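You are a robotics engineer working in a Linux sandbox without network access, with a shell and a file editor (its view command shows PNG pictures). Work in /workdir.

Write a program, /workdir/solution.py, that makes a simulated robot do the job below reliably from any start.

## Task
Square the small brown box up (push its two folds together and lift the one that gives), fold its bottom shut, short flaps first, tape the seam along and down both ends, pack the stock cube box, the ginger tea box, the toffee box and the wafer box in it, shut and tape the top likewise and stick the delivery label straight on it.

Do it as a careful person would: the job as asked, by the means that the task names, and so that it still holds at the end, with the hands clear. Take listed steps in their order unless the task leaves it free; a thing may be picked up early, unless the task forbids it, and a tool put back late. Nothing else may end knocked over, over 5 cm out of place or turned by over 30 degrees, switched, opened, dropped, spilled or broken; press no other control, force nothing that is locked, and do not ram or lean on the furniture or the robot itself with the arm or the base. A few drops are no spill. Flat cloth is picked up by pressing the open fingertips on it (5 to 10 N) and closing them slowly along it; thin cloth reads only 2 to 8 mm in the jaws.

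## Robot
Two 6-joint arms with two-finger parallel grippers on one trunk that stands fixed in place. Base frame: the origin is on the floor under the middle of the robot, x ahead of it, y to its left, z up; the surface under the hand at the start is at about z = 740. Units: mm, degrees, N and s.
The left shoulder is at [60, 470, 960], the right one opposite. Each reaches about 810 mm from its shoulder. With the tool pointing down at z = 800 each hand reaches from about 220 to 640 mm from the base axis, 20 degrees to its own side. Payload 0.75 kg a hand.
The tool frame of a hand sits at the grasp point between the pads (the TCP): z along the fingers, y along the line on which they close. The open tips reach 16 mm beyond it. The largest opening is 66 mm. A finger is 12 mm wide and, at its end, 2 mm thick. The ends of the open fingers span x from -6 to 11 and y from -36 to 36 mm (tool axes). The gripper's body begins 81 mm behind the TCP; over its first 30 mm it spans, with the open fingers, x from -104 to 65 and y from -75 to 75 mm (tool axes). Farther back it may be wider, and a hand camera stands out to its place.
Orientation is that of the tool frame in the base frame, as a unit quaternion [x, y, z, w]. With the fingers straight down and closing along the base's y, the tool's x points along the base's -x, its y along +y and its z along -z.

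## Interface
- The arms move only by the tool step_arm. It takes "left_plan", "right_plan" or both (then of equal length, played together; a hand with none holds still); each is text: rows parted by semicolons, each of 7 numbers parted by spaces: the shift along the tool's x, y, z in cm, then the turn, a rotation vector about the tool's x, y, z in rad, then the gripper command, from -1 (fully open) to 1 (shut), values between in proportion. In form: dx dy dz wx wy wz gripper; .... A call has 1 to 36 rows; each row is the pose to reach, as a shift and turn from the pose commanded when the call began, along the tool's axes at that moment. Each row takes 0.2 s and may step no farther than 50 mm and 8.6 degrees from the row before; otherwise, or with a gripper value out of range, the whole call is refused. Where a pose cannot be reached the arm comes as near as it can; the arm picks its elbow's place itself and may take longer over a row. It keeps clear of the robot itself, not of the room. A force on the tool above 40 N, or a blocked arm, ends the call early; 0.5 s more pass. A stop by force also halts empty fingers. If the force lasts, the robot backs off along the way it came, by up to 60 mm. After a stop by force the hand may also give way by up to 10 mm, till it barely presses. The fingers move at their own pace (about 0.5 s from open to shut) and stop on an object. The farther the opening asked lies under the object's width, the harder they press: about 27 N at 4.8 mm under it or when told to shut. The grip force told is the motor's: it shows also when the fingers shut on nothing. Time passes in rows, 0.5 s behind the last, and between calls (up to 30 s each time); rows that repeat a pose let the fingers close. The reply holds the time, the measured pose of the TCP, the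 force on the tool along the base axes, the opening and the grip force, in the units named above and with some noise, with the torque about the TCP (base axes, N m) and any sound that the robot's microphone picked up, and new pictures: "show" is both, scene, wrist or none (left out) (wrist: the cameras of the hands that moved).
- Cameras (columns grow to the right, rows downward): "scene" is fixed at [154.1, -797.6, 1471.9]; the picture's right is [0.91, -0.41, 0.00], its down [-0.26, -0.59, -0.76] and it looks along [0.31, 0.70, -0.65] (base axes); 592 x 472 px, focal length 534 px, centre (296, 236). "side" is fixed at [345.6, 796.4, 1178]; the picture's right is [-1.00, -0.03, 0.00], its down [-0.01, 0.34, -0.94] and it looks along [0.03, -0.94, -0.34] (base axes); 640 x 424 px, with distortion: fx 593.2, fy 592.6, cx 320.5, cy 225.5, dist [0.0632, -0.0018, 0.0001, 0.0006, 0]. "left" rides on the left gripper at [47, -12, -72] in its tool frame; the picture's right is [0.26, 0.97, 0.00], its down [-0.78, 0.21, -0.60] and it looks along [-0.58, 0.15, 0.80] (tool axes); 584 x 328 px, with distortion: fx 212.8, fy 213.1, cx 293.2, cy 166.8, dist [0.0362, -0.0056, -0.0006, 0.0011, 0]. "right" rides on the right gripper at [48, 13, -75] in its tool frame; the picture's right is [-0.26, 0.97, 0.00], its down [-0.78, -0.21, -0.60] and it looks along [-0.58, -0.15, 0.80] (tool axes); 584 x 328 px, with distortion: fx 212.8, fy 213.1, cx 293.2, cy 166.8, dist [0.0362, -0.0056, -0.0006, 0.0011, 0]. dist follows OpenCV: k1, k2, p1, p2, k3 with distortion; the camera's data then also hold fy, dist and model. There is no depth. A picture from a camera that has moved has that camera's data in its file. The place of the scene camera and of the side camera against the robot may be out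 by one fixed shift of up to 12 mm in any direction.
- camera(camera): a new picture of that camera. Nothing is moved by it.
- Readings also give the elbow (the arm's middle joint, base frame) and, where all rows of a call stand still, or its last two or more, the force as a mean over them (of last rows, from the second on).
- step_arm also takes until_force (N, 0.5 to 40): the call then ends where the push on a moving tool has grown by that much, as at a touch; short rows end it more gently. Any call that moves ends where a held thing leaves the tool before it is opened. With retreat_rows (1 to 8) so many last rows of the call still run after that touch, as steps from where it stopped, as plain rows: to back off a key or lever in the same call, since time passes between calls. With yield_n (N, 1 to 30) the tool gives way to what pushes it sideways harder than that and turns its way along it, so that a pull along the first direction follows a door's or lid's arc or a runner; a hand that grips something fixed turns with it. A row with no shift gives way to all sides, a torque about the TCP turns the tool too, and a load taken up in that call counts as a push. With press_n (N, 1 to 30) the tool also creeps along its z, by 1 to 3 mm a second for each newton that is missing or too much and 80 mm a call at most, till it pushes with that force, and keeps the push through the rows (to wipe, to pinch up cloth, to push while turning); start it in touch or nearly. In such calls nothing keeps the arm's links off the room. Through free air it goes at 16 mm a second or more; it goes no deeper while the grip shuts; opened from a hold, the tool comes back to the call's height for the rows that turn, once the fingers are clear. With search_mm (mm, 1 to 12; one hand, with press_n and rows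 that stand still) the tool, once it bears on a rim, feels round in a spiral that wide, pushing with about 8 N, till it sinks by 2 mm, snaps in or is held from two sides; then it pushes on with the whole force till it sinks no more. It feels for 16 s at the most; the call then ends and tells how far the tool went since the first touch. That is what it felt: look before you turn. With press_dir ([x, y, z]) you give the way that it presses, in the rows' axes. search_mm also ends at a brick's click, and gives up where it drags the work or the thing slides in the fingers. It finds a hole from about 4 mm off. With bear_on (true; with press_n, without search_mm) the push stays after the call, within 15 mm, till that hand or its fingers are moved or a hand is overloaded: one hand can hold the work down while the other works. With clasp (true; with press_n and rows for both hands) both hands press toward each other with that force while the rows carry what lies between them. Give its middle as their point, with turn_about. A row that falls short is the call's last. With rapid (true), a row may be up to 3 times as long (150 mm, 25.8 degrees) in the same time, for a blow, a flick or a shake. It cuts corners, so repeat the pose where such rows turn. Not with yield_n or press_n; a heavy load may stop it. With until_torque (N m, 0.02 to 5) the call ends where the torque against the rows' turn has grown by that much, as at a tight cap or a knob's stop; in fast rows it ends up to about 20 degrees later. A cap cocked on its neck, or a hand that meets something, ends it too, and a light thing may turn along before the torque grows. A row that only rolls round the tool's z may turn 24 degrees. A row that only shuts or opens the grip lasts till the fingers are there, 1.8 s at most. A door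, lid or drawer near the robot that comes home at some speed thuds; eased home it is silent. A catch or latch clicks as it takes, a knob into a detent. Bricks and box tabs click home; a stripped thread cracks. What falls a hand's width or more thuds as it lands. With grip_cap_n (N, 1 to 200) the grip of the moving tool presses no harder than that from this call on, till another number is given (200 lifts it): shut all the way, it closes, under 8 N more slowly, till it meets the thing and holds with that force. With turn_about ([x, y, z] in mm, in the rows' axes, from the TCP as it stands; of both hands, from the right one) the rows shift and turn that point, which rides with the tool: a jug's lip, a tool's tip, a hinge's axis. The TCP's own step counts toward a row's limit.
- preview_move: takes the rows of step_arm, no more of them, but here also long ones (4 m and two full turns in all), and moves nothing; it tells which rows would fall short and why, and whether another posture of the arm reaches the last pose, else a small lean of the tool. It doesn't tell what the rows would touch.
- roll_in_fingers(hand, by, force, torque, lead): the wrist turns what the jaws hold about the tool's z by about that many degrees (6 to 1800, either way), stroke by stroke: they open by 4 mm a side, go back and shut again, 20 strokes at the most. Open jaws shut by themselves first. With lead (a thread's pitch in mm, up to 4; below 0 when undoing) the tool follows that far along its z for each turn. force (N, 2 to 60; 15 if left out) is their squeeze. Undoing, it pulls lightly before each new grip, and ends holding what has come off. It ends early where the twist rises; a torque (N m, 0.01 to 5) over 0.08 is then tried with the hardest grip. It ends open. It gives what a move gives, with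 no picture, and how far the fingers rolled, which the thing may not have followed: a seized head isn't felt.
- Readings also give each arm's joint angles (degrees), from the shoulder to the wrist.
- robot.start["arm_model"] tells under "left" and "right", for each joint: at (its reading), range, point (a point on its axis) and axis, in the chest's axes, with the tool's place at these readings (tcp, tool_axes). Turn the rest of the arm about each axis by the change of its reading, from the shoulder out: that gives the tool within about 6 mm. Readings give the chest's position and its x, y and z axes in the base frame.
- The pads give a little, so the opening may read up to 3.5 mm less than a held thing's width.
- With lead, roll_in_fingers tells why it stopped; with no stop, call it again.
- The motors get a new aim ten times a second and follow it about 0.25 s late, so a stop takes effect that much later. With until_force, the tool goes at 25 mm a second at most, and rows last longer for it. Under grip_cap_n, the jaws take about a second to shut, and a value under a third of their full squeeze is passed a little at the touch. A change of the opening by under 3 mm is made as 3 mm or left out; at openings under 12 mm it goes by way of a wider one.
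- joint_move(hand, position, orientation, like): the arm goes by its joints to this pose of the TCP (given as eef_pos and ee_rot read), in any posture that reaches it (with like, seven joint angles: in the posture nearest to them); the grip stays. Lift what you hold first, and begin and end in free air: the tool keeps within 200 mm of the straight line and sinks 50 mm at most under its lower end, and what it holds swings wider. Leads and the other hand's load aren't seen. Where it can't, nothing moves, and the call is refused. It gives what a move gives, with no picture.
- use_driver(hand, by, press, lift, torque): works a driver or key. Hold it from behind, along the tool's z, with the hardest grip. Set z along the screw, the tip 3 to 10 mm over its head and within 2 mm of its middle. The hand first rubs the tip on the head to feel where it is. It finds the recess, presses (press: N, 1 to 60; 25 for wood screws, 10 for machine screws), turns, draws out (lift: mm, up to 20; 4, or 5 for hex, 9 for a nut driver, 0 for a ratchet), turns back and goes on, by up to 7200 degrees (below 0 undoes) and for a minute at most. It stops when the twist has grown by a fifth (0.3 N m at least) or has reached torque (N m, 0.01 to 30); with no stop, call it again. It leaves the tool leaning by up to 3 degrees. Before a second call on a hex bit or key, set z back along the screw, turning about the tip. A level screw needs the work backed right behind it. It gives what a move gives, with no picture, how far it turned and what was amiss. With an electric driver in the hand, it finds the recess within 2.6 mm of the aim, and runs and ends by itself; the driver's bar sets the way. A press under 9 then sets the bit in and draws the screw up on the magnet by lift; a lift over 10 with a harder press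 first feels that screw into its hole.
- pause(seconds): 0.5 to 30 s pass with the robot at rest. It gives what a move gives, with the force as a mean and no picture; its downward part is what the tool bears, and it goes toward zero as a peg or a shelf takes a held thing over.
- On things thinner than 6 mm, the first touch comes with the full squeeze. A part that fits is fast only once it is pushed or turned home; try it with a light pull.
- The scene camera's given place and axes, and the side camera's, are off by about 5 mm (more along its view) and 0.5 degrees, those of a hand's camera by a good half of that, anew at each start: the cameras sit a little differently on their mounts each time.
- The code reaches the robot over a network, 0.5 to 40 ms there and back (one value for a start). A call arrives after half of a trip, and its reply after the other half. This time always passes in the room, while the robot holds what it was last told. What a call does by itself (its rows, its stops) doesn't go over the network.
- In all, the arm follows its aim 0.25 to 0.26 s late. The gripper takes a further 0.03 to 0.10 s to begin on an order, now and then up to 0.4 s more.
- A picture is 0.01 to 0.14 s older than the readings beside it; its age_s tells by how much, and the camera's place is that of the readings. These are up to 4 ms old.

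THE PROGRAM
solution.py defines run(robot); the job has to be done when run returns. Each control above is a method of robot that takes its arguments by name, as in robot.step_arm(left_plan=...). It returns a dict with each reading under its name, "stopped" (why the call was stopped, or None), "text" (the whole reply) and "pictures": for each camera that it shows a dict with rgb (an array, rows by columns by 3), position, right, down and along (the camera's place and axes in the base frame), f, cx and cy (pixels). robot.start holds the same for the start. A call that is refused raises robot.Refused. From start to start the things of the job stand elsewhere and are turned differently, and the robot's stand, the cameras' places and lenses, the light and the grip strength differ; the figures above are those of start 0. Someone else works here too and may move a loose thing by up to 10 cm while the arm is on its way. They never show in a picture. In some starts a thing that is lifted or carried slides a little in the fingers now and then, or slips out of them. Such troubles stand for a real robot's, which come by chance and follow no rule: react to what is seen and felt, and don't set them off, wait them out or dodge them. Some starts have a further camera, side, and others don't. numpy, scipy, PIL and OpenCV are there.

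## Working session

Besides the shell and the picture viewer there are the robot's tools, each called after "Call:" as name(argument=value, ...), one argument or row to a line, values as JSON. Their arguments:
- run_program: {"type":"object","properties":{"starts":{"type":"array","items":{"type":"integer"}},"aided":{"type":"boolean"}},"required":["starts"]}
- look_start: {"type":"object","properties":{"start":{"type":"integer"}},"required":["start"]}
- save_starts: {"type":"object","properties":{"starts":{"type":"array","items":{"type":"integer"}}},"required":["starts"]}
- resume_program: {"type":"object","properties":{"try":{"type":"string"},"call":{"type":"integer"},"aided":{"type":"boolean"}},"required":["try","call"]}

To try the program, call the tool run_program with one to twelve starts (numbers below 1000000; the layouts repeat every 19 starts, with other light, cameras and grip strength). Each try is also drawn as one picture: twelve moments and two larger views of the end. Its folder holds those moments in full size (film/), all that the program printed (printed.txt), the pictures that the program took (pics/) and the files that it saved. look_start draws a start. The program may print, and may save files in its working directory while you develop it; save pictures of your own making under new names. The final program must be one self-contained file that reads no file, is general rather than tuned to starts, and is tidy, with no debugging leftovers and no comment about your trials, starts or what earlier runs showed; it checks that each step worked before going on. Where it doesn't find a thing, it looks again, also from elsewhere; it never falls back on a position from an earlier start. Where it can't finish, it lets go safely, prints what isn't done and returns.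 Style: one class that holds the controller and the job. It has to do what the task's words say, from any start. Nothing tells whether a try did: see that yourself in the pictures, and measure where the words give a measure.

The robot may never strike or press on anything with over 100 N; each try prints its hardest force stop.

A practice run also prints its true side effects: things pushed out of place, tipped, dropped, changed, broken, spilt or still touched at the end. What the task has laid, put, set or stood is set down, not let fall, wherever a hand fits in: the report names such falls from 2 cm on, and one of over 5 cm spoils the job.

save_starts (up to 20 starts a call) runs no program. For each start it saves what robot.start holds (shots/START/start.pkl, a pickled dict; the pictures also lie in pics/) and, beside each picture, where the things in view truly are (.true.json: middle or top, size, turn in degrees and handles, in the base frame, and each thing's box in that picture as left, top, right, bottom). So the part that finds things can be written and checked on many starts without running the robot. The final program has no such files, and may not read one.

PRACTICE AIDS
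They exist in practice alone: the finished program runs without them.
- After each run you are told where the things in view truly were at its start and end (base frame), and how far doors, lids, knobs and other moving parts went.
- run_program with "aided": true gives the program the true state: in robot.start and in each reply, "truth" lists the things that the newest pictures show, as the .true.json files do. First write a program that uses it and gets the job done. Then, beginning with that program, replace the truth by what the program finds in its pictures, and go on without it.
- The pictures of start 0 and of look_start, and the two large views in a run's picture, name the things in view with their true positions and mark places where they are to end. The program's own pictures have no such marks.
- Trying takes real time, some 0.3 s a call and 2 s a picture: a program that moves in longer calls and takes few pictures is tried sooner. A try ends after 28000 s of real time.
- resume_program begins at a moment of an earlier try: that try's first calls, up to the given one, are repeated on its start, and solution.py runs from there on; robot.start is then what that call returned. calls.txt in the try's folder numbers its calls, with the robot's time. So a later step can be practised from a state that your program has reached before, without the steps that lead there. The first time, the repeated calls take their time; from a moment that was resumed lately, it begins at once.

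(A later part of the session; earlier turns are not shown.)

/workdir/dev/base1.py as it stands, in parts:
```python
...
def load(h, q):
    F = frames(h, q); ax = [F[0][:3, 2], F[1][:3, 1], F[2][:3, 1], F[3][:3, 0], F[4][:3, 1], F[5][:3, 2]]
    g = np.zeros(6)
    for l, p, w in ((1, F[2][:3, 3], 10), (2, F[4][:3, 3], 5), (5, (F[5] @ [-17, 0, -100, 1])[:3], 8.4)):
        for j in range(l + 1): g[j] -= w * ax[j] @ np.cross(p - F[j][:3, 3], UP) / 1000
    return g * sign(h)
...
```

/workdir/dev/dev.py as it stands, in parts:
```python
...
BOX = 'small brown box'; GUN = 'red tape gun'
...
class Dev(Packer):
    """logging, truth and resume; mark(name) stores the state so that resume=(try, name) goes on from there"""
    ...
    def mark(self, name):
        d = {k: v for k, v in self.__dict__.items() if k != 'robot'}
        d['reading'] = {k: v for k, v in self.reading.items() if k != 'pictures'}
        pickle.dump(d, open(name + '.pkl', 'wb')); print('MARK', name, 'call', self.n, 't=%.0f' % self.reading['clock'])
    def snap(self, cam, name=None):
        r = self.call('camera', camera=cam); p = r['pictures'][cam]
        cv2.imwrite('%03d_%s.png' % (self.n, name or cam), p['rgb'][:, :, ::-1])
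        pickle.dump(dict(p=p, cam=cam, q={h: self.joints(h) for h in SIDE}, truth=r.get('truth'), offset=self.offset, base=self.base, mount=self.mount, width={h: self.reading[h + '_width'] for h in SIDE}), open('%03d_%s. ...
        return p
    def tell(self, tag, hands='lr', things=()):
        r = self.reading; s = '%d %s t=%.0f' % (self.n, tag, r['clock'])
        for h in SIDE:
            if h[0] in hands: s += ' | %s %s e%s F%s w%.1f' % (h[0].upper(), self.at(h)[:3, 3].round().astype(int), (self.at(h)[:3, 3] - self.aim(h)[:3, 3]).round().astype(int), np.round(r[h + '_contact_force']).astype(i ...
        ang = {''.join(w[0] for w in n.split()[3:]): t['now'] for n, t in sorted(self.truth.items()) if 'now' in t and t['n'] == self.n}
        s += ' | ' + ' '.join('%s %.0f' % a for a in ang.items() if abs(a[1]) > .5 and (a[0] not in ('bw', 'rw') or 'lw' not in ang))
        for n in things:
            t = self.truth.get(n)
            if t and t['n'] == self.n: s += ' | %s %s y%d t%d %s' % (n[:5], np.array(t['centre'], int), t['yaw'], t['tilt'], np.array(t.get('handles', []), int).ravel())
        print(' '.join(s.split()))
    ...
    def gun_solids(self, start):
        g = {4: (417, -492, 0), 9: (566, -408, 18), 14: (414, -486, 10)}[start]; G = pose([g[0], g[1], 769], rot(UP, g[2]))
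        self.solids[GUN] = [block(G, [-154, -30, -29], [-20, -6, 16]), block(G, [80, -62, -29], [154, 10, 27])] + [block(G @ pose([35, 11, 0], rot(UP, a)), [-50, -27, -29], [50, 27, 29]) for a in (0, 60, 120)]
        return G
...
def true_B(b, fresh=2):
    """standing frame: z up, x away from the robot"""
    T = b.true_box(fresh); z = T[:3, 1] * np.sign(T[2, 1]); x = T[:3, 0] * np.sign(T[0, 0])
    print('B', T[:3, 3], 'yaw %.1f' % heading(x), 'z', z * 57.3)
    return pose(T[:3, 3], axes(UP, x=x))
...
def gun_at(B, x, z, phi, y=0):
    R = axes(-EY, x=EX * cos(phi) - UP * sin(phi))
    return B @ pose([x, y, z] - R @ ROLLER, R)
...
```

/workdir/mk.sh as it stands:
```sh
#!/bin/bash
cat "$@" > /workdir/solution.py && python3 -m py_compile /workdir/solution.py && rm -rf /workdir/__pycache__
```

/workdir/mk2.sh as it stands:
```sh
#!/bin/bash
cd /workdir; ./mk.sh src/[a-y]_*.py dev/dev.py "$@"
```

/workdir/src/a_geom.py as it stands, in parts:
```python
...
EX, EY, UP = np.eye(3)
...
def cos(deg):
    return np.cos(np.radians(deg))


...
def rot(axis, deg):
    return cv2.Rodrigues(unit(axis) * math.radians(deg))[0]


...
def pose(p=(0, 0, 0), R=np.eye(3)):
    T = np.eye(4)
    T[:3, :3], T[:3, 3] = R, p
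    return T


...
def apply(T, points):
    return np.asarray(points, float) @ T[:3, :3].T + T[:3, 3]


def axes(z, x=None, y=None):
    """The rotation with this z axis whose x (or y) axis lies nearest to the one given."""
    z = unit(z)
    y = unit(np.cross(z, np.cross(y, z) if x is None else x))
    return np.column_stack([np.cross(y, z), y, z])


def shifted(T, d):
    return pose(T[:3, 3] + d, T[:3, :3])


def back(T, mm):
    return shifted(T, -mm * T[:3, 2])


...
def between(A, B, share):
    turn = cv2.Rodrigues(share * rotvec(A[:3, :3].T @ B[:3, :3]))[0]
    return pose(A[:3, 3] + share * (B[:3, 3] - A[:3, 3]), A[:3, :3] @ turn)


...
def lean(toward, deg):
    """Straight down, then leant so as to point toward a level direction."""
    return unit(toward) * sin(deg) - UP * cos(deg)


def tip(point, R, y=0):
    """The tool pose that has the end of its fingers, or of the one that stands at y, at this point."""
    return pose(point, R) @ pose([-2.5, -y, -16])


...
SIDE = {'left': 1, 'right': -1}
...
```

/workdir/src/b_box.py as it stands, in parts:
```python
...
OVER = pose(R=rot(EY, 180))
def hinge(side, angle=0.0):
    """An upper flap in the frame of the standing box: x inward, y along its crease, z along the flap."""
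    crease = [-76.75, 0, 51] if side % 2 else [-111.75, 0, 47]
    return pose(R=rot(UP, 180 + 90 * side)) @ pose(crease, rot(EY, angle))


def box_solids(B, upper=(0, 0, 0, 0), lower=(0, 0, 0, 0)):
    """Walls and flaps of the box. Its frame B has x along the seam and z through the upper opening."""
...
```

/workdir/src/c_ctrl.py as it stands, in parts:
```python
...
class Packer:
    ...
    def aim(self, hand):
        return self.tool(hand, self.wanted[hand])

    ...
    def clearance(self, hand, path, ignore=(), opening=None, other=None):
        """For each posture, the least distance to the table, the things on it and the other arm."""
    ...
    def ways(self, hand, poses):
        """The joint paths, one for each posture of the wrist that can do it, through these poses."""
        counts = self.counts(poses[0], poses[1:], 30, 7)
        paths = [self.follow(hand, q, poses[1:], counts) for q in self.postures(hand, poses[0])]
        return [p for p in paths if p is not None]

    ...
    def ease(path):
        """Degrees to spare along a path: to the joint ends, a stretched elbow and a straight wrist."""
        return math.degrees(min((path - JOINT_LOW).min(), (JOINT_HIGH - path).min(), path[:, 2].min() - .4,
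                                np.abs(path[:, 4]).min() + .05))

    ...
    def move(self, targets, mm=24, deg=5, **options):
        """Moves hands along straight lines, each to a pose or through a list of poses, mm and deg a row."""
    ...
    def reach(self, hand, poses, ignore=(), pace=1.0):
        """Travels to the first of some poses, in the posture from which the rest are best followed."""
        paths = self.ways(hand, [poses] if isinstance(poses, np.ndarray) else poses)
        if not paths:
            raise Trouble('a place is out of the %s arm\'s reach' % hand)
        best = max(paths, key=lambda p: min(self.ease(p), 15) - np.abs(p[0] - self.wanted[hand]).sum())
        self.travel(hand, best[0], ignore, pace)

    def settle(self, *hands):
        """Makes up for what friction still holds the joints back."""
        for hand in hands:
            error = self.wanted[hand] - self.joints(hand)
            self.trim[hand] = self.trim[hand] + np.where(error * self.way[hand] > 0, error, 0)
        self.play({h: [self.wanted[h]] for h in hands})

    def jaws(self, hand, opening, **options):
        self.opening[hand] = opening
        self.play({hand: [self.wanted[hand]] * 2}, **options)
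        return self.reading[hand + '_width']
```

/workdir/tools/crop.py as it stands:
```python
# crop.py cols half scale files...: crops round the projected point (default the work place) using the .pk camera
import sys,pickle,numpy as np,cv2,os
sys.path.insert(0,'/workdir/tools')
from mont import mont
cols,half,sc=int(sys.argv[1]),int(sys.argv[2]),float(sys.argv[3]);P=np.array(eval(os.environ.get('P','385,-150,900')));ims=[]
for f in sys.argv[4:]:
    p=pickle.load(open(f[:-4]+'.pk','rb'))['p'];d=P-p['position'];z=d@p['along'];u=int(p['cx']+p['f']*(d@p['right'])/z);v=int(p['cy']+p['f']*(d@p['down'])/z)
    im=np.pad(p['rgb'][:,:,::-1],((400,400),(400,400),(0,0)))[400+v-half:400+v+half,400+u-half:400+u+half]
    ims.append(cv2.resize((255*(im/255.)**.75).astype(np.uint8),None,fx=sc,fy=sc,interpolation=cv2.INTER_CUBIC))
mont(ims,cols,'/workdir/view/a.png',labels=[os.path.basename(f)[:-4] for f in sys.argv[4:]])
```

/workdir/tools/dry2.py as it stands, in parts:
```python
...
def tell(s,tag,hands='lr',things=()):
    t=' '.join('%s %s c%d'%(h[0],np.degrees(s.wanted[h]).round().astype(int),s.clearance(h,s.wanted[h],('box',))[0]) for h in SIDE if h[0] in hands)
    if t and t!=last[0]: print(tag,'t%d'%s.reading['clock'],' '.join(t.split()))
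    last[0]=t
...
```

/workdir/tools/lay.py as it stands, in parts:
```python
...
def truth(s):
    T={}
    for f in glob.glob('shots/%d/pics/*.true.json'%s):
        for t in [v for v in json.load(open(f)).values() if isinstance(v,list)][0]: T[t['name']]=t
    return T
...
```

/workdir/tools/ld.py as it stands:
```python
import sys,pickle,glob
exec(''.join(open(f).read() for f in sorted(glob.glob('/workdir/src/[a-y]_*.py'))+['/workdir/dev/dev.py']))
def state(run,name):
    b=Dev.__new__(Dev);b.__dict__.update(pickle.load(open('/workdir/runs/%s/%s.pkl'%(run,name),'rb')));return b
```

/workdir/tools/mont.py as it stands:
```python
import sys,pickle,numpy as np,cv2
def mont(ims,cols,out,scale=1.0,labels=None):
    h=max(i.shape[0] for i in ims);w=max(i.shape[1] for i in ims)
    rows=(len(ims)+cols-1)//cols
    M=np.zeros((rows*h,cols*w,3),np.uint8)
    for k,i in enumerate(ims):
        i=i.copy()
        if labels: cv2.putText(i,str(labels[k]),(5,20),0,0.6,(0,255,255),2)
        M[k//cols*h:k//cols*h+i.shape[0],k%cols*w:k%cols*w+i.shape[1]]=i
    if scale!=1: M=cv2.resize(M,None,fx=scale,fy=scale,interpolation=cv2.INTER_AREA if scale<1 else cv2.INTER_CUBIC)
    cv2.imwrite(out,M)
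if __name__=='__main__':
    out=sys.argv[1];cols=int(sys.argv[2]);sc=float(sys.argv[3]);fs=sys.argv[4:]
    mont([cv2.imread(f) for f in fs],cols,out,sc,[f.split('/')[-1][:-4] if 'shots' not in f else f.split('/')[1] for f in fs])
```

Call:
resume_program(
  try="036_start14",
  call=96,
  aided=true,
)

```text
start 14: the program ran to its end; ended at 247 s after 15 calls; force stops 0; side effects: order gun is still touched; picture: runs/037_start14/film.png
truly, at the start (base frame, mm): small brown box middle [390.0, -75.0, 742.0], turned -90.0 degrees; stock cube box middle [315.0, 94.0, 755.0], turned -118.0 degrees; small brown box inside top [345.0, -75.0, 818.0], turned -90.0 degrees; ginger tea box middle [398.0, 232.0, 760.0], turned 8.0 degrees; toffee box middle [455.0, 147.0, 756.0], turned -86.0 degrees; wafer box middle [436.0, 321.0, 759.0], turned 7.0 degrees; delivery label middle [545.0, 180.0, 815.0], turned -90.0 degrees; label feeder middle [571.0, 180.0, 777.0], turned -90.0 degrees; small brown box left bottom flap middle [305.0, -40.0, 748.0], turned to 0.0 degrees (shut 90.0, open 0.0); small brown box front bottom flap middle [301.0, -75.0, 742.0], turned to 0.0 degrees (shut 90.0, open 0.0); small brown box left wall middle [390.0, -40.0, 748.0], turned to 2.0 degrees (shut 90.0, open 0.0); small brown box back bottom flap middle [301.0, -225.0, 751.0], turned to 0.0 degrees (shut 90.0, open 0.0); small brown box back wall middle [390.0, -225.0, 751.0], turned to 178.0 degrees (shut 90.0, open 0.0); small brown box right bottom flap middle [305.0, -260.0, 744.0], turned to -0.0 degrees (shut 90.0, open 0.0); small brown box left top flap middle [475.0, -40.0, 748.0], turned to 0.0 degrees (shut 90.0, open 0.0); small brown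 box front top flap middle [479.0, -75.0, 742.0], turned to 0.0 degrees (shut 90.0, open 0.0)
truly, at the end (base frame, mm): small brown box middle [387.0, -65.0, 866.0], turned 178.0 degrees; stock cube box middle [315.0, 94.0, 755.0], turned -118.0 degrees; small brown box inside top [384.0, -142.0, 911.0], turned 178.0 degrees; ginger tea box middle [398.0, 232.0, 760.0], turned 8.0 degrees; toffee box middle [455.0, 147.0, 756.0], turned -86.0 degrees; wafer box middle [436.0, 321.0, 759.0], turned 7.0 degrees; delivery label middle [545.0, 180.0, 815.0], turned -90.0 degrees; red tape gun middle [222.0, -138.0, 1043.0], turned -8.0 degrees; small brown box right bottom flap middle [311.0, -139.0, 913.0], turned to 90.0 degrees (shut 90.0, open 0.0); small brown box right wall middle [272.0, -137.0, 866.0], turned to 90.0 degrees (shut 90.0, open 0.0); small brown box front bottom flap middle [386.0, -103.0, 917.0], turned to 90.3 degrees (shut 90.0, open 0.0); small brown box right top flap middle [272.0, -137.0, 782.0], turned to 0.0 degrees (shut 90.0, open 0.0); small brown box back bottom flap middle [383.0, -181.0, 917.0], turned to 90.3 degrees (shut 90.0, open 0.0); small brown box front top flap middle [387.0, -66.0, 778.0], turned to 0.6 degrees (shut 90.0, open 0.0); small brown box back wall middle [381.0, -219.0, 866.0], turned to 90.0 degrees (shut 90.0, open 0.0); small brown box left bottom flap middle [458.0, -145.0, 913.0], turned to 90.0 degrees (shut 90.0, open 0.0)
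truly, parts that move: small brown box left bottom flap turns from 90 (shut) to 0 (open) degrees: 0 at the start, 0 to 90 on the way, 90 at the end; small brown box front bottom flap turns from 90 (shut) to 0 (open) degrees: 0 at the start, 0 to 90.3 on the way, 90.3 at the end; small brown box left wall turns from 90 (shut) to 0 (open) degrees: 2 at the start, 2 to 2 on the way, 2 at the end; small brown box back bottom flap turns from 90 (shut) to 0 (open) degrees: 0 at the start, 0 to 90.3 on the way, 90.3 at the end; small brown box back wall turns from 90 (shut) to 0 (open) degrees: 178 at the start, 90 to 178 on the way, 90 at the end; small brown box right bottom flap turns from 90 (shut) to 0 (open) degrees: -0 at the start, -0 to 90 on the way, 90 at the end; small brown box left top flap turns from 90 (shut) to 0 (open) degrees: 0 at the start, 0 to 0 on the way, -0 at the end; small brown box front top flap turns from 90 (shut) to 0 (open) degrees: 0 at the start, 0 to 0.6 on the way, 0.6 at the end
  > 97 heard: rip
97 (-114, 12, 40) fk[-122. 4. 4.] phi 44 roller [-127. -0. -5.] t=230 | R [ 150 -127 1014] e[-2 1 -3] F[-5 0 0] w22.1 | bbf 90 btf 1 bw 90 fbf 90 rbf 90 rw 90 | small [387 -67 866] y178 t90 []
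MARK down call 97 t=230
  > 98 heard: snap
98 (-114, 10, 48) fk[-122. 3. 2.] phi 51 roller [-126. -1. -6.] t=232 | R [ 170 -128 1025] e[-3 1 -6] F[-1 2 -8] w22.1 | bbf 90 bw 90 fbf 90 rbf 90 rw 90 | small [387 -66 866] y178 t90 []
100 (-114, 10, 56) fk[-126. 5. 4.] phi 60 roller [-131. 0. -3.] t=233 | R [ 190 -128 1040] e[-6 1 -3] F[-6 -1 -2] w22.1 | bbf 90 bw 90 fbf 90 rbf 90 rw 90 | small [387 -66 866] y178 t90 []
102 (-114, 10, 64) fk[-129. 10. 9.] phi 68 roller [-137. 4. 3.] t=235 | R [ 212 -126 1053] e[-8 4 1] F[-10 -2 2] w22.1 | bbf 90 bw 90 fbf 90 rbf 90 rw 90 | small [387 -66 866] y178 t90 []
104 (-114, 10, 72) fk[-130. 10. 13.] phi 78 roller [-144. 4. 8.] t=236 | R [ 236 -128 1061] e[-8 4 4] F[-10 -2 4] w22.4 | bbf 90 bw 90 fbf 90 rbf 90 rw 90 | small [387 -66 866] y178 t90 []
106 (-150, 10, 72) fk[-153. 2. 4.] phi 77 roller [-168. -1. -3.] t=238 | R [ 208 -129 1051] e[-1 1 -6] F[ 4 3 -3] w22.4 | bbf 90 bw 90 fbf 90 rbf 90 rw 90 | small [387 -66 866] y178 t90 []
108 (-160, 40, 72) fk[-164. 1. 34.] phi 77 roller [-178. -1. 28.] t=240 | R [ 197 -129 1081] e[-1 1 -6] F[ 2 1 -7] w22.4 | bbf 90 bw 90 fbf 90 rbf 90 rw 90 | small [387 -66 866] y178 t90 []
MARK cut call 108 t=240
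look 43 [ 62  17 123 150  38 -57]
```

```bash
cd /workdir; R=runs/037_start14; P=270,-140,890 python3 tools/crop.py 3 70 3 $R/099_side.png $R/107_side.png $R/111_left.png
```

```text
(no output)
```

View /workdir/view/a.png

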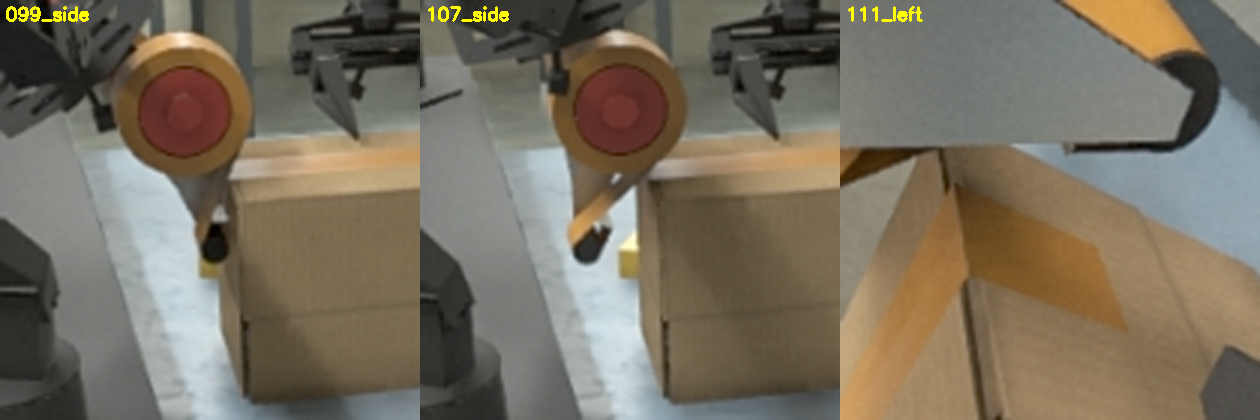

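```bash
cd /workdir && python3 - <<'E'
exec(open('/workdir/tools/ld.py').read())
b=state('037_start14','cut')
for n in (BOX+' inside','wafer box','delivery label','label feeder','leaflet'): print(b.truth[n])
for s in range(19):
    T={}
    for f in glob.glob('/workdir/shots/%d/pics/*.true.json' % s):
        for t in [v for v in json.load(open(f)).values() if isinstance(v, list)][0]: T[t['name']]=t
    print(s,' '.join('%s(%d,%d,%d)'%(n[:2],*T[n]['centre'][:2],T[n]['yaw']) for n in (BOX,'stock cube box','ginger tea box','toffee box','wafer box','label feeder',GUN,'leaflet') if n in T))
E
```

```text
{'name': 'small brown box inside', 'top': [384.0, -143.0, 911.0], 'size': [208.0, 138.0], 'yaw': 178.0, 'n': 108}
{'name': 'wafer box', 'centre': [436.0, 321.0, 759.0], 'size': [80.0, 54.0, 38.0], 'yaw': 7.0, 'tilt': 0, 'foot_top_z': [740.0, 778.0], 'n': 108}
{'name': 'delivery label', 'centre': [545.0, 180.0, 815.0], 'size': [76.0, 114.0, 0.0], 'yaw': -90.0, 'tilt': 0, 'foot_top_z': [814.0, 816.0], 'n': 108}
{'name': 'label feeder', 'centre': [571.0, 180.0, 777.0], 'size': [120.0, 118.0, 75.0], 'yaw': -90.0, 'tilt': 0, 'foot_top_z': [740.0, 815.0], 'n': 79}
{'name': 'leaflet', 'centre': [819.0, -170.0, 873.0], 'size': [420.0, 193.0, 265.0], 'yaw': -90.0, 'tilt': 0, 'foot_top_z': [740.0, 1005.0], 'n': 82}
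0 sm(446,-216,-52) st(340,80,-7) gi(362,188,-79) to(470,8,137) wa(443,196,-95) la(582,246,-60)
1 st(301,81,11) gi(289,215,27) to(429,60,164) wa(425,203,168)
2 sm(386,-202,-112) st(398,-23,-160) gi(384,144,-175) to(347,271,96) wa(610,-57,-71)
3 sm(356,-117,-97) st(529,57,93) gi(285,196,4) to(396,128,-12) wa(391,269,-67)
4 sm(401,-155,-88) st(257,144,-22) gi(259,260,14) to(431,62,32) wa(412,204,-18) la(570,135,-71)
5 sm(322,-156,-75) st(264,54,-14) gi(252,188,-7) to(401,119,4) wa(391,267,-93) la(551,94,-72)
6 sm(356,-196,-115) st(252,14,0) gi(346,242,15) to(355,-10,-8) wa(325,135,126) la(518,51,-73)
7 sm(319,-153,-80) st(330,60,-93) gi(304,259,74) to(448,64,-40) wa(456,219,21) la(622,126,-113)
8 sm(414,-150,-74) st(296,34,16) gi(241,159,-3) to(415,35,-84) wa(404,218,154) la(561,73,-55)
9 sm(405,-105,-84) st(408,68,171) gi(328,271,85) to(442,170,96) wa(589,260,-172)
10 sm(375,-153,-73) st(352,87,-107) gi(336,238,-14) to(447,103,51) wa(561,-25,-152)
11 sm(399,-94,-107) st(231,85,1) gi(359,99,164) to(330,294,-62) wa(295,193,-5) la(505,167,-61)
12 sm(375,-162,-86) st(292,-3,175) gi(338,165,-4) to(424,55,36) wa(282,277,164)
13 st(299,-30,-13) gi(273,90,53) to(449,-18,66) wa(518,146,-11)
14 sm(390,-75,-90) st(315,94,-118) gi(398,232,8) to(455,147,-86) wa(436,321,7) la(571,180,-90)
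15 st(253,12,117) gi(280,212,-116) to(389,-7,-14) wa(370,105,-82) la(555,-9,-86) re(414,-553,21)
16 sm(385,-172,-81) st(573,-47,-34) gi(416,98,-3) to(485,173,-11) wa(441,8,174)
17 sm(460,-143,-124) st(283,-21,27) gi(271,144,-119) to(459,93,177) wa(428,205,154) la(590,130,-107)
18 sm(397,-169,-91) st(330,8,-89) gi(351,223,-37) to(477,22,29) wa(470,142,71)
```

```bash
cd /workdir
cat > tools/gunmap.py <<'E'
exec(open('/workdir/tools/ld.py').read())
b=state('037_start14','cut');b.offset['right']*=0;b.base['right']*=0
P=((150,60,85),(112,0,85),(112,70,85),(0,62,80),(-60,62,65),(-105,62,45),(-126,62,40),(-114,0,40),(-114,0,56),(-150,10,56))
for ln in (19,30):
  H=tip([-31,-18,-18],axes(lean(EX,ln),y=-EY))
  for z in (866,793):
    for yaw in (-15,0,15):
        s=''
        for x in (370,400,430):
            for y in (-80,-120,-160,-200):
                B=pose([x,y,z],rot(UP,yaw));w=b.ways('right',[gun_at(B,*a)@H for a in P])
                s+='%3d'%max([b.ease(p) for p in w]) if w else '  .'
            s+=' |'
        print(ln,z,'%3d'%yaw,s)
E
python3 tools/gunmap.py
```

```text
19 866 -15   7  7  .  . |  9 10 10  9 | 10 12 13 13 |
19 866   0  16 15 10  . | 19 18 11  6 |  . 11 14  9 |
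19 866  15   . 10  6  4 |  .  .  .  7 |  .  .  .  . |
19 793 -15  21 23 19 11 | 22 25 20 12 | 24 26 21 13 |
19 793   0  20 12  5  . | 22 14  7  0 | 17 16 10  4 |
19 793  15  12  5  0  . |  .  6  5  3 |  .  .  . -1 |
30 866 -15  17 16 16 17 | 15 14 13 14 | 13 11 10  8 |
30 866   0   7  .  .  . |  .  .  .  . |  .  .  4  . |
30 866  15   .  .  7  4 |  .  .  .  . |  .  .  .  . |
30 793 -15   6  .  .  . |  .  .  .  . |  .  7  9 10 |
30 793   0  12 13  8  . | 15 16  9  2 |  6 18 11  4 |
30 793  15   6  4  .  . |  .  .  2  . |  .  .  .  . |
```

```bash
cd /workdir && cat > exp/e26.py <<'E'
def clasp(B, h, z, pitch, gap, x):
    s = SIDE[h]; return B @ tip([0, s * (78.5 + gap), z], axes(lean(-s * EY, 90 - pitch), x=x))
def run(robot):
    b = Dev(robot, 14, resume=('037_start14', 'cut')); live = hasattr(robot, 'camera')
    B, H, G = b.B, b.H, b.G
    b.move({'left': back(b.aim('left'), 120)})
    b.reach('right', [shifted(G @ H, 80 * UP), G @ H], pace=.7); b.settle('right'); b.tell('over', 'r', [GUN]); b.move({'right': shifted(G @ H, -2 * UP)}, mm=8); b.tell('down', 'r', [GUN])
    b.load['right'] *= 0; b.jaws('right', 44); b.held['right'] = np.zeros((0, 4)); b.gun_solids(14); b.move({'right': shifted(G @ H, 90 * UP)}); b.tell('gun back', 'r', [GUN]); b.mark('taped')
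    B = true_B(b, 9) if live else B
    E = pose([375, -240, 792.75]); b.opening = {h: 66 for h in SIDE}
    def script(h, turn):
        S = [clasp(B, h, -15, 22, g, UP) for g in (40, 8, -8)]
        for k in range(13):
            S.append(clasp(pose([385, -190, 935], between(B, E, k / 12)[:3, :3] @ rot(EY, turn * 15 * k)), h, -15, 22 * cos(15 * k), -8, UP))
        return S + [clasp(shifted(E, dz * UP) @ OVER, h, -15, -22, g, UP) for g, dz in ((-8, 20), (-8, -3), (30, 0))]
    for turn in (1, -1): print(turn, [[(round(b.ease(p)), round(b.clearance(h, p, ('box', 'arm')).min()), np.degrees(p[[0, -1]]).astype(int).tolist()) for p in b.ways(h, script(h, turn))] for h in SIDE])
    turn = max((1, -1), key=lambda t: min(max([b.ease(p) for p in b.ways(h, script(h, t))] + [-99]) for h in SIDE))
    S = {h: script(h, turn) for h in SIDE}
    for h in SIDE: b.reach(h, S[h])
    b.move({h: S[h][1] for h in SIDE}, mm=12); b.settle('left', 'right'); b.tell('near', 'lr', [BOX])
    for a, c, mm in ((2, 3, 4), (3, 4, 12), (4, 10, 12), (10, 16, 12), (16, 17, 15), (17, 18, 5), (18, 19, 8)):
        b.move({h: S[h][a:c] for h in SIDE}, mm=mm, deg=6); b.tell('flip %d' % c, 'lr', [BOX])
    b.snap('scene'); B = true_B(b) if live else E; b.B = B; b.solids['box'] = box_solids(B, lower=[90] * 4); b.mark('flipped')
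    def sp(h, a, up=0):
        s = SIDE[h]; edge = apply(hinge(2 - s, a), [0, 0, 77])
        return B @ tip(edge + 14 * lean(-s * EY, 68) + 6 * lean(-s * EY, 158) + up * UP, axes(lean(-s * EY, 50), x=-UP))
    S = {h: [sp(h, 0, 40), sp(h, 0, 4), sp(h, -3, -6), sp(h, -20, -6), sp(h, -40, -4), sp(h, -58, -3), sp(h, -35, 5), sp(h, -20, 50)] for h in SIDE}
    for h in SIDE: b.reach(h, S[h])
    for a, c, mm in ((1, 2, 12), (2, 4, 7), (4, 6, 7), (6, 8, 15)):
        b.move({h: S[h][a:c] for h in SIDE}, mm=mm, deg=6); b.tell('spread %d' % c, 'lr', [BOX])
    b.snap('scene'); b.B = true_B(b) if live else E; b.mark('spread')
E
./mk2.sh exp/e26.py && python3 tools/dry2.py 14
```

```text
over t255 r [ -12 0 139 -162 -26 -36] c51
down t258 r [ -12 17 141 -118 -10 -81] c-31
gun back t260 r [ -12 -2 139 -164 -28 -34] c45
1 [[(6, 31, [[40, 40, 96, -75, -48, -134], [51, 54, 75, -70, -37, 51]])], [(9, 12, [[1, 25, 130, -96, -70, -152], [-14, 34, 125, -111, -75, 21]])]]
-1 [[(6, 31, [[40, 40, 96, 104, 46, 45], [51, 54, 75, 109, 35, -128]])], [(13, 12, [[1, 25, 130, 83, 66, 27], [-14, 34, 125, 68, 72, -158]])]]
near t273 l [ 44 43 90 -76 -45 -131] c32 r [ 7 26 130 -91 -68 -152] c32
flip 3 t274 l [ 45 45 87 -76 -44 -129] c36 r [ 10 26 129 -89 -67 -152] c43
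flip 4 t276 l [ 49 43 75 -90 -40 -108] c109 r [ 1 13 130 -101 -72 -139] c67
flip 10 t280 l [ 50 45 84 -52 -55 -52] c110 r [ -2 24 133 -91 -92 -65] c88
flip 16 t285 l [ 50 38 76 -93 -37 78] c138 r [ 2 9 126 -105 -75 49] c138
flip 17 t287 l [ 54 58 64 -80 -33 65] c59 r [ -8 30 128 -106 -74 24] c32
flip 18 t288 l [ 54 61 63 -77 -34 61] c36 r [ -8 35 127 -105 -73 21] c19
flip 19 t290 l [ 52 55 75 -71 -37 52] c39 r [ -14 35 126 -111 -76 21] c12
spread 2 t302 l [ 57 54 40 -144 -47 132] c117 r [ 1 3 126 -123 -67 60] c117
spread 4 t303 l [ 55 48 55 -137 -41 122] c170 r [ -4 5 127 -124 -69 55] c121
spread 6 t305 l [ 53 43 70 -126 -36 107] c136 r [ -11 10 127 -126 -70 47] c92
spread 8 t307 l [ 55 46 48 -143 -48 130] c170 r [ -4 -1 122 -127 -75 65] c170
cpu 0.6
```

Call:
resume_program(
  try="037_start14",
  call=108,
  aided=true,
)

```text
start 14: the program ran to its end; ended at 312 s after 26 calls; force stops 3, the hardest at 48 N; side effects: none; picture: runs/038_start14/film.png
truly, at the start (base frame, mm): small brown box middle [390.0, -75.0, 742.0], turned -90.0 degrees; stock cube box middle [315.0, 94.0, 755.0], turned -118.0 degrees; small brown box inside top [345.0, -75.0, 818.0], turned -90.0 degrees; ginger tea box middle [398.0, 232.0, 760.0], turned 8.0 degrees; toffee box middle [455.0, 147.0, 756.0], turned -86.0 degrees; wafer box middle [436.0, 321.0, 759.0], turned 7.0 degrees; delivery label middle [545.0, 180.0, 815.0], turned -90.0 degrees; label feeder middle [571.0, 180.0, 777.0], turned -90.0 degrees; small brown box left bottom flap middle [305.0, -40.0, 748.0], turned to 0.0 degrees (shut 90.0, open 0.0); small brown box front bottom flap middle [301.0, -75.0, 742.0], turned to 0.0 degrees (shut 90.0, open 0.0); small brown box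 left wall middle [390.0, -40.0, 748.0], turned to 2.0 degrees (shut 90.0, open 0.0); small brown box back bottom flap middle [301.0, -225.0, 751.0], turned to 0.0 degrees (shut 90.0, open 0.0); small brown box back wall middle [390.0, -225.0, 751.0], turned to 178.0 degrees (shut 90.0, open 0.0); small brown box right bottom flap middle [305.0, -260.0, 744.0], turned to -0.0 degrees (shut 90.0, open 0.0); small brown box left top flap middle [475.0, -40.0, 748.0], turned to 0.0 degrees (shut 90.0, open 0.0); small brown box front top flap middle [479.0, -75.0, 742.0], turned to 0.0 degrees (shut 90.0, open 0.0)
truly, at the end (base frame, mm): small brown box middle [347.0, -149.0, 866.0], turned 172.0 degrees; stock cube box middle [315.0, 94.0, 755.0], turned -118.0 degrees; small brown box inside top [336.0, -225.0, 911.0], turned 172.0 degrees; ginger tea box middle [398.0, 232.0, 760.0], turned 8.0 degrees; toffee box middle [455.0, 147.0, 756.0], turned -86.0 degrees; wafer box middle [436.0, 321.0, 759.0], turned 7.0 degrees; delivery label middle [545.0, 180.0, 815.0], turned -90.0 degrees; small brown box back bottom flap middle [331.0, -263.0, 917.0], turned to 90.2 degrees (shut 90.0, open 0.0); small brown box front bottom flap middle [342.0, -186.0, 917.0], turned to 90.2 degrees (shut 90.0, open 0.0); small brown box right bottom flap middle [263.0, -214.0, 913.0], turned to 89.9 degrees (shut 90.0, open 0.0); small brown box back wall middle [325.0, -301.0, 866.0], turned to 90.0 degrees (shut 90.0, open 0.0); small brown box left bottom flap middle [409.0, -235.0, 913.0], turned to 89.9 degrees (shut 90.0, open 0.0); small brown box right wall middle [226.0, -209.0, 866.0], turned to 90.0 degrees (shut 90.0, open 0.0); small brown box left wall middle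 [447.0, -241.0, 866.0], turned to 90.0 degrees (shut 90.0, open 0.0); small brown box back top flap middle [326.0, -297.0, 778.0], turned to 5.0 degrees (shut 90.0, open 0.0); small brown box right top flap middle [226.0, -208.0, 781.0], turned to 0.0 degrees (shut 90.0, open 0.0)
truly, parts that move: small brown box left bottom flap turns from 90 (shut) to 0 (open) degrees: 0 at the start, 0 to 90 on the way, 89.9 at the end; small brown box front bottom flap turns from 90 (shut) to 0 (open) degrees: 0 at the start, 0 to 90.3 on the way, 90.2 at the end; small brown box left wall turns from 90 (shut) to 0 (open) degrees: 2 at the start, 2 to 90 on the way, 90 at the end; small brown box back bottom flap turns from 90 (shut) to 0 (open) degrees: 0 at the start, 0 to 90.3 on the way, 90.2 at the end; small brown box back wall turns from 90 (shut) to 0 (open) degrees: 178 at the start, 90 to 178 on the way, 90 at the end; small brown box right bottom flap turns from 90 (shut) to 0 (open) degrees: -0 at the start, -0 to 90 on the way, 89.9 at the end; small brown box left top flap turns from 90 (shut) to 0 (open) degrees: 0 at the start, 0 to 0 on the way, -0 at the end; small brown box front top flap turns from 90 (shut) to 0 (open) degrees: 0 at the start, 0 to 0 on the way, 0 at the end
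[ 6 -5 1] F[ -2 -11 3] w65.9 | bbf 90 btf 1 fbf 90 lbf 90 lw 90 rbf 90 | small [ 384 -113 868] y177 t90 []
122 flip 10 t=282 | L [392 -93 941] e[22 10 6] F[8 8 0] w65.3 | R [ 374 -282 940] e[ 9 -6 5] F[ 4 -11 4] w65.0 | bbf 90 btf -1 fbf 90 lbf 90 lw 90 rbf 90 | small [ 357 -112 866] y178 t90 []
123 flip 16 t=286 | L [ 386 -106 958] e[ 1 -1 0] F[-4 4 0] w65.9 | R [ 386 -272 959] e[1 2 1] F[-4 0 1] w65.9 | bbf 90 fbf 90 lbf 90 lw 90 rbf 90 | small [ 330 -115 866] y173 t90 []
  > 124 stopped in row 7 (right hand): the force on the tool passed its limit at 48 N (the readings are from after the stop); the commanded pose is now the measured one
124 flip 17 t=288 | L [ 382 -142 932] e[0 0 0] F[ 3 -5 4] w65.9 | R [ 385 -290 924] e[0 0 0] F[-1 0 4] w65.9 | bbf 90 btf 2 fbf 90 lbf 90 lw 90 rbf 90 | small [ 331 -118 866] y173 t90 []
  > 125 stopped in row 12 (right hand): the force on the tool passed its limit at 41 N (the readings are from after the stop); the commanded pose is now the measured one
125 flip 18 t=291 | L [ 387 -149 934] e[0 0 0] F[ 1 -1 2] w65.9 | R [ 391 -299 920] e[0 0 0] F[-2 1 4] w65.9 | bbf 90 btf 8 fbf 90 lbf 90 lw 90 rbf 90 | small [ 336 -126 871] y172 t90 []
  > 126 stopped in row 8 (right hand): the force on the tool passed its limit at 42 N (the readings are from after the stop); the commanded pose is now the measured one
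126 flip 19 t=293 | L [ 384 -144 934] e[0 0 0] F[-1 3 5] w65.9 | R [ 393 -316 915] e[0 0 0] F[-1 0 4] w65.9 | bbf 90 btf 18 fbf 90 lbf 90 lw 90 rbf 90 | small [ 335 -142 872] y173 t91 []
B [ 325.3 -217.9  870.3] yaw -7.1 z [ 3.1 -1.6 57.2]
MARK flipped call 127 t=293
130 spread 2 t=307 | L [ 330 -147 1026] e[-4 -1 11] F[ 6 -9 2] w65.9 | R [ 318 -288 1018] e[1 1 3] F[0 0 2] w65.9 | bbf 90 btf 5 bw 90 fbf 90 lbf 90 rbf 90 rw 90 | small [ 347 -149 866] y172 t90 []
131 spread 4 t=308 | L [ 335 -122 1014] e[-2 -2 14] F[ 4 -7 0] w65.9 | R [ 314 -314 1004] e[1 2 3] F[4 1 0] w65.9 | bbf 90 btf 5 bw 90 fbf 90 lbf 90 rbf 90 rw 90 | small [ 347 -149 866] y172 t90 []
132 spread 6 t=310 | L [341 -83 986] e[-1 -2 14] F[ 4 -7 -1] w65.9 | R [ 309 -353 976] e[1 1 4] F[0 0 2] w65.9 | bbf 90 btf 5 bw 90 fbf 90 lbf 90 rbf 90 rw 90 | small [ 347 -149 866] y172 t90 []
133 spread 8 t=312 | L [ 333 -116 1073] e[-5 4 17] F[-5 7 -3] w65.9 | R [ 313 -316 1059] e[-1 0 3] F[ 1 0 -3] w65.9 | bbf 90 btf 5 bw 90 fbf 90 lbf 90 rbf 90 rw 90 | small [ 347 -149 866] y172 t90 []
B [ 336.3 -224.9  866.3] yaw -8.3 z [-0.   0.  57.3]
MARK spread call 134 t=312
```

```bash
cd /workdir && grep -v '^-\?1 \[' runs/038_start14/printed.txt | head -9 | cut -c1-190; ls runs/038_start14/film
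```

```text
112 over t=256 | R [ 375 -512 842] e[-4 -2 -3] F[ 0 1 -2] w21.8 | bbf 90 fbf 90 lbf 90 lw 90 rbf 90 | red t [ 414 -489 845] y10 t3 [ 325 -523 849]
113 down t=259 | R [ 376 -513 764] e[-3 -2 1] F[-5 -1 13] w21.8 | bbf 90 fbf 90 lbf 90 lw 90 rbf 90 | red t [ 415 -490 769] y11 t0 [ 327 -524 769]
115 gun back t=262 | R [ 377 -513 848] e[-2 -3 -7] F[ 0 1 -4] w43.8 | bbf 90 fbf 90 lbf 90 lw 90 rbf 90 | red t [ 415 -490 769] y11 t0 [ 327 -524 769]
MARK taped call 115 t=262
B [ 384.  -142.   866.3] yaw -2.5 z [-0.   0.1 57.3]
119 near t=275 | L [388 -43 854] e[ 0 -3 -1] F[-4 4 2] w65.9 | R [ 380 -243 854] e[0 1 0] F[-4 0 2] w65.9 | bbf 90 fbf 90 lbf 90 lw 90 rbf 90 | small [387 -65 866] y178 t90 []
120 flip 3 t=276 | L [399 -46 847] e[11 10 -8] F[-4 22 2] w65.9 | R [ 385 -239 852] e[ 5 -10 -3] F[ -3 -19 2] w65.9 | bbf 90 fbf 90 lbf 90 lw 90 rbf 90 | small [388 -67 866] y177 t90 []
121 flip 4 t=278 | L [407 -92 912] e[ 18 12 -12] F[ 1 14 -2] w65.9 | R [ 387 -281 925] e[ 6 -5 1] F[ -2 -11 3] w65.9 | bbf 90 btf 1 fbf 90 lbf 90 lw 90 rbf 90 | small [ 384 -113 868] y177 t9
122 flip 10 t=282 | L [392 -93 941] e[22 10 6] F[8 8 0] w65.3 | R [ 374 -282 940] e[ 9 -6 5] F[ 4 -11 4] w65.0 | bbf 90 btf -1 fbf 90 lbf 90 lw 90 rbf 90 | small [ 357 -112 866] y178 t90 []
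00_222s.png
01_235s.png
02_235s.png
03_250s.png
04_269s.png
05_286s.png
06_286s.png
07_293s.png
08_310s.png
09_312s.png
10_312s.png
11_312s.png
```

```bash
cd /workdir && cat > exp/e27.py <<'E'
def clasp(B, h, z, pitch, gap, x):
    s = SIDE[h]; return B @ tip([0, s * (78.5 + gap), z], axes(lean(-s * EY, 90 - pitch), x=x))
def run(robot):
    b = Dev(robot, 14, resume=('038_start14', 'taped')); live = hasattr(robot, 'camera')
    B = true_B(b, 9)
    for pitch, x, w, deep in ((0, UP, 66, 5), (12, UP, 66, 4), (22, UP, 66, 2), (22, EX, 0, 5), (22, -UP, 66, 3), (32, -UP, 66, 3)):
        b.opening = {h: w for h in SIDE}
        S = {h: [clasp(shifted(B, dz * UP), h, 0, pitch, g, x) for g, dz in ((30, 0), (10, 0), (-deep, 0), (-deep, 25), (-deep, -1), (30, 0))] for h in SIDE}
        for h in SIDE: b.reach(h, S[h])
        b.move({h: S[h][1] for h in SIDE}, mm=12); b.settle('left', 'right')
        b.move({h: S[h][2:4] for h in SIDE}, mm=4); b.tell('lift %d %s' % (pitch, x), 'lr', [BOX])
        b.move({h: S[h][4:] for h in SIDE}, mm=5)
        if live: B = true_B(b)
E
./mk2.sh exp/e27.py && python3 tools/dry2.py 14; sed -i "s/    s += ' | ' + ' '.join('%s %.0f' % a for a in ang.items() if abs(a\[1\]) > .5 and/    s += ' | ' + ' '.join('%s %.0f' % a for a in ang.items() if min(abs(a[1]), abs(a[1] - 90)) > 1.5 and/" dev/dev.py; ./mk2.sh exp/e27.py
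```

```text
B [ 384.  -142.   866.3] yaw -2.5 z [-0.   0.1 57.3]
lift 0 [0. 0. 1.] t289 l [ 44 49 90 125 63 33] c33 r [ 7 34 128 99 86 19] c33
lift 12 [0. 0. 1.] t299 l [ 44 43 90 114 51 43] c46 r [ 8 25 130 94 73 27] c52
lift 22 [0. 0. 1.] t311 l [45 39 89 99 43 57] c67 r [ 9 19 130 87 64 36] c62
lift 22 [1. 0. 0.] t325 l [ 45 39 88 99 42 148] c100 r [ 10 18 130 88 63 126] c101
lift 22 [-0. -0. -1.] t357 l [ 45 39 88 98 42 -122] c109 r [ 10 18 130 87 64 -143] c123
lift 32 [-0. -0. -1.] t366 l [ 46 37 84 78 38 -101] c124 r [ 13 13 128 79 55 -131] c139
cpu 0.8
```

Call:
resume_program(
  try="038_start14",
  call=115,
  aided=true,
)

```text
start 14: the program ran to its end; ended at 379 s after 41 calls; force stops 0; side effects: none; picture: runs/039_start14/film.png
truly, at the start (base frame, mm): small brown box middle [390.0, -75.0, 742.0], turned -90.0 degrees; stock cube box middle [315.0, 94.0, 755.0], turned -118.0 degrees; small brown box inside top [345.0, -75.0, 818.0], turned -90.0 degrees; ginger tea box middle [398.0, 232.0, 760.0], turned 8.0 degrees; toffee box middle [455.0, 147.0, 756.0], turned -86.0 degrees; wafer box middle [436.0, 321.0, 759.0], turned 7.0 degrees; delivery label middle [545.0, 180.0, 815.0], turned -90.0 degrees; label feeder middle [571.0, 180.0, 777.0], turned -90.0 degrees; small brown box left bottom flap middle [305.0, -40.0, 748.0], turned to 0.0 degrees (shut 90.0, open 0.0); small brown box front bottom flap middle [301.0, -75.0, 742.0], turned to 0.0 degrees (shut 90.0, open 0.0); small brown box left wall middle [390.0, -40.0, 748.0], turned to 2.0 degrees (shut 90.0, open 0.0); small brown box back bottom flap middle [301.0, -225.0, 751.0], turned to 0.0 degrees (shut 90.0, open 0.0); small brown box back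 wall middle [390.0, -225.0, 751.0], turned to 178.0 degrees (shut 90.0, open 0.0); small brown box right bottom flap middle [305.0, -260.0, 744.0], turned to -0.0 degrees (shut 90.0, open 0.0); small brown box left top flap middle [475.0, -40.0, 748.0], turned to 0.0 degrees (shut 90.0, open 0.0); small brown box front top flap middle [479.0, -75.0, 742.0], turned to 0.0 degrees (shut 90.0, open 0.0)
truly, at the end (base frame, mm): small brown box middle [399.0, -76.0, 866.0], turned 175.0 degrees; stock cube box middle [315.0, 94.0, 755.0], turned -118.0 degrees; small brown box inside top [392.0, -152.0, 911.0], turned 175.0 degrees; ginger tea box middle [398.0, 232.0, 760.0], turned 8.0 degrees; toffee box middle [455.0, 147.0, 756.0], turned -86.0 degrees; wafer box middle [436.0, 321.0, 759.0], turned 7.0 degrees; delivery label middle [545.0, 180.0, 815.0], turned -90.0 degrees; small brown box back wall middle [386.0, -229.0, 866.0], turned to 90.0 degrees (shut 90.0, open 0.0); small brown box front bottom flap middle [395.0, -114.0, 917.0], turned to 90.2 degrees (shut 90.0, open 0.0); small brown box back bottom flap middle [389.0, -191.0, 917.0], turned to 90.2 degrees (shut 90.0, open 0.0); small brown box back top flap middle [386.0, -229.0, 778.0], turned to 0.0 degrees (shut 90.0, open 0.0); small brown box left bottom flap middle [466.0, -158.0, 913.0], turned to 89.9 degrees (shut 90.0, open 0.0); small brown box right wall middle [281.0, -143.0, 866.0], turned to 90.0 degrees (shut 90.0, open 0.0); small brown box left wall middle [504.0, -161.0, 866.0], turned to 90.0 degrees (shut 90.0, open 0.0); small brown box right top flap middle [281.0, -143.0, 782.0], turned to 0.0 degrees (shut 90.0, open 0.0); small brown box left top flap middle [504.0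, -161.0, 782.0], turned to -0.0 degrees (shut 90.0, open 0.0)
truly, parts that move: small brown box left bottom flap turns from 90 (shut) to 0 (open) degrees: 0 at the start, 0 to 90 on the way, 89.9 at the end; small brown box front bottom flap turns from 90 (shut) to 0 (open) degrees: 0 at the start, 0 to 90.3 on the way, 90.2 at the end; small brown box left wall turns from 90 (shut) to 0 (open) degrees: 2 at the start, 2 to 90 on the way, 90 at the end; small brown box back bottom flap turns from 90 (shut) to 0 (open) degrees: 0 at the start, 0 to 90.3 on the way, 90.2 at the end; small brown box back wall turns from 90 (shut) to 0 (open) degrees: 178 at the start, 90 to 178 on the way, 90 at the end; small brown box right bottom flap turns from 90 (shut) to 0 (open) degrees: -0 at the start, -0 to 90 on the way, 89.9 at the end; small brown box left top flap turns from 90 (shut) to 0 (open) degrees: 0 at the start, 0 to 0 on the way, -0 at the end; small brown box front top flap turns from 90 (shut) to 0 (open) degrees: 0 at the start, 0 to 0 on the way, 0 at the end
B [ 384.  -142.   866.3] yaw -2.5 z [-0.   0.1 57.3]
  > 119 right hand out of reach, approached as far as the arm can: row 10 (row 10: the arm would meet the robot's body; short by 4.0 mm and 2.0 degrees)
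123 lift 0 [0. 0. 1.] t=291 | L [396 -47 880] e[ 9 6 -9] F[ 4 9 -4] w65.9 | R [ 384 -236 887] e[ 4 -5 -2] F[ 3 -12 -5] w65.9 | | small [395 -68 883] y177 t87 []
B [ 389.5 -143.5  866.2] yaw -3.7 z [ 0.1  0.  57.3]
129 lift 12 [0. 0. 1.] t=306 | L [403 -48 883] e[ 7 5 -10] F[ 5 8 -4] w65.9 | R [ 388 -239 889] e[ 4 -5 -3] F[ 2 -12 -4] w65.9 | | small [399 -69 880] y176 t87 []
B [ 393.5 -146.5  866.2] yaw -4.3 z [ 0.1  0.1 57.3]
135 lift 22 [0. 0. 1.] t=318 | L [405 -50 887] e[ 5 4 -8] F[ 3 6 -2] w65.9 | R [ 390 -242 890] e[ 3 -4 -5] F[ 0 -9 -3] w65.9 | | small [399 -71 866] y176 t90 []
B [ 393.5 -147.4  866.3] yaw -4.1 z [ 0.   0.1 57.3]
141 lift 22 [1. 0. 0.] t=332 | L [404 -53 887] e[ 7 6 -11] F[ 0 10 -3] w0.0 | R [ 389 -239 895] e[ 5 -4 -2] F[-1 -9 -4] w0.0 | | small [399 -71 866] y176 t90 []
B [ 393.5 -148.2  866.3] yaw -4.2 z [-0.   0.1 57.3]
149 lift 22 [-0. -0. -1.] t=360 | L [404 -55 891] e[ 4 4 -8] F[ 0 8 -2] w65.9 | R [ 388 -243 895] e[ 1 -6 -5] F[-2 -8 -4] w65.9 | | small [399 -74 866] y175 t90 []
B [ 392.7 -150.7  866.3] yaw -4.6 z [ 0.   0.  57.3]
155 lift 32 [-0. -0. -1.] t=376 | L [406 -57 891] e[ 7 6 -11] F[ 0 9 -3] w65.9 | R [ 388 -243 897] e[ 3 -5 -4] F[-1 -7 -3] w65.9 | | small [399 -76 866] y175 t90 []
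B [ 392.5 -152.3  866.3] yaw -4.7 z [ 0.   0.1 57.3]
```

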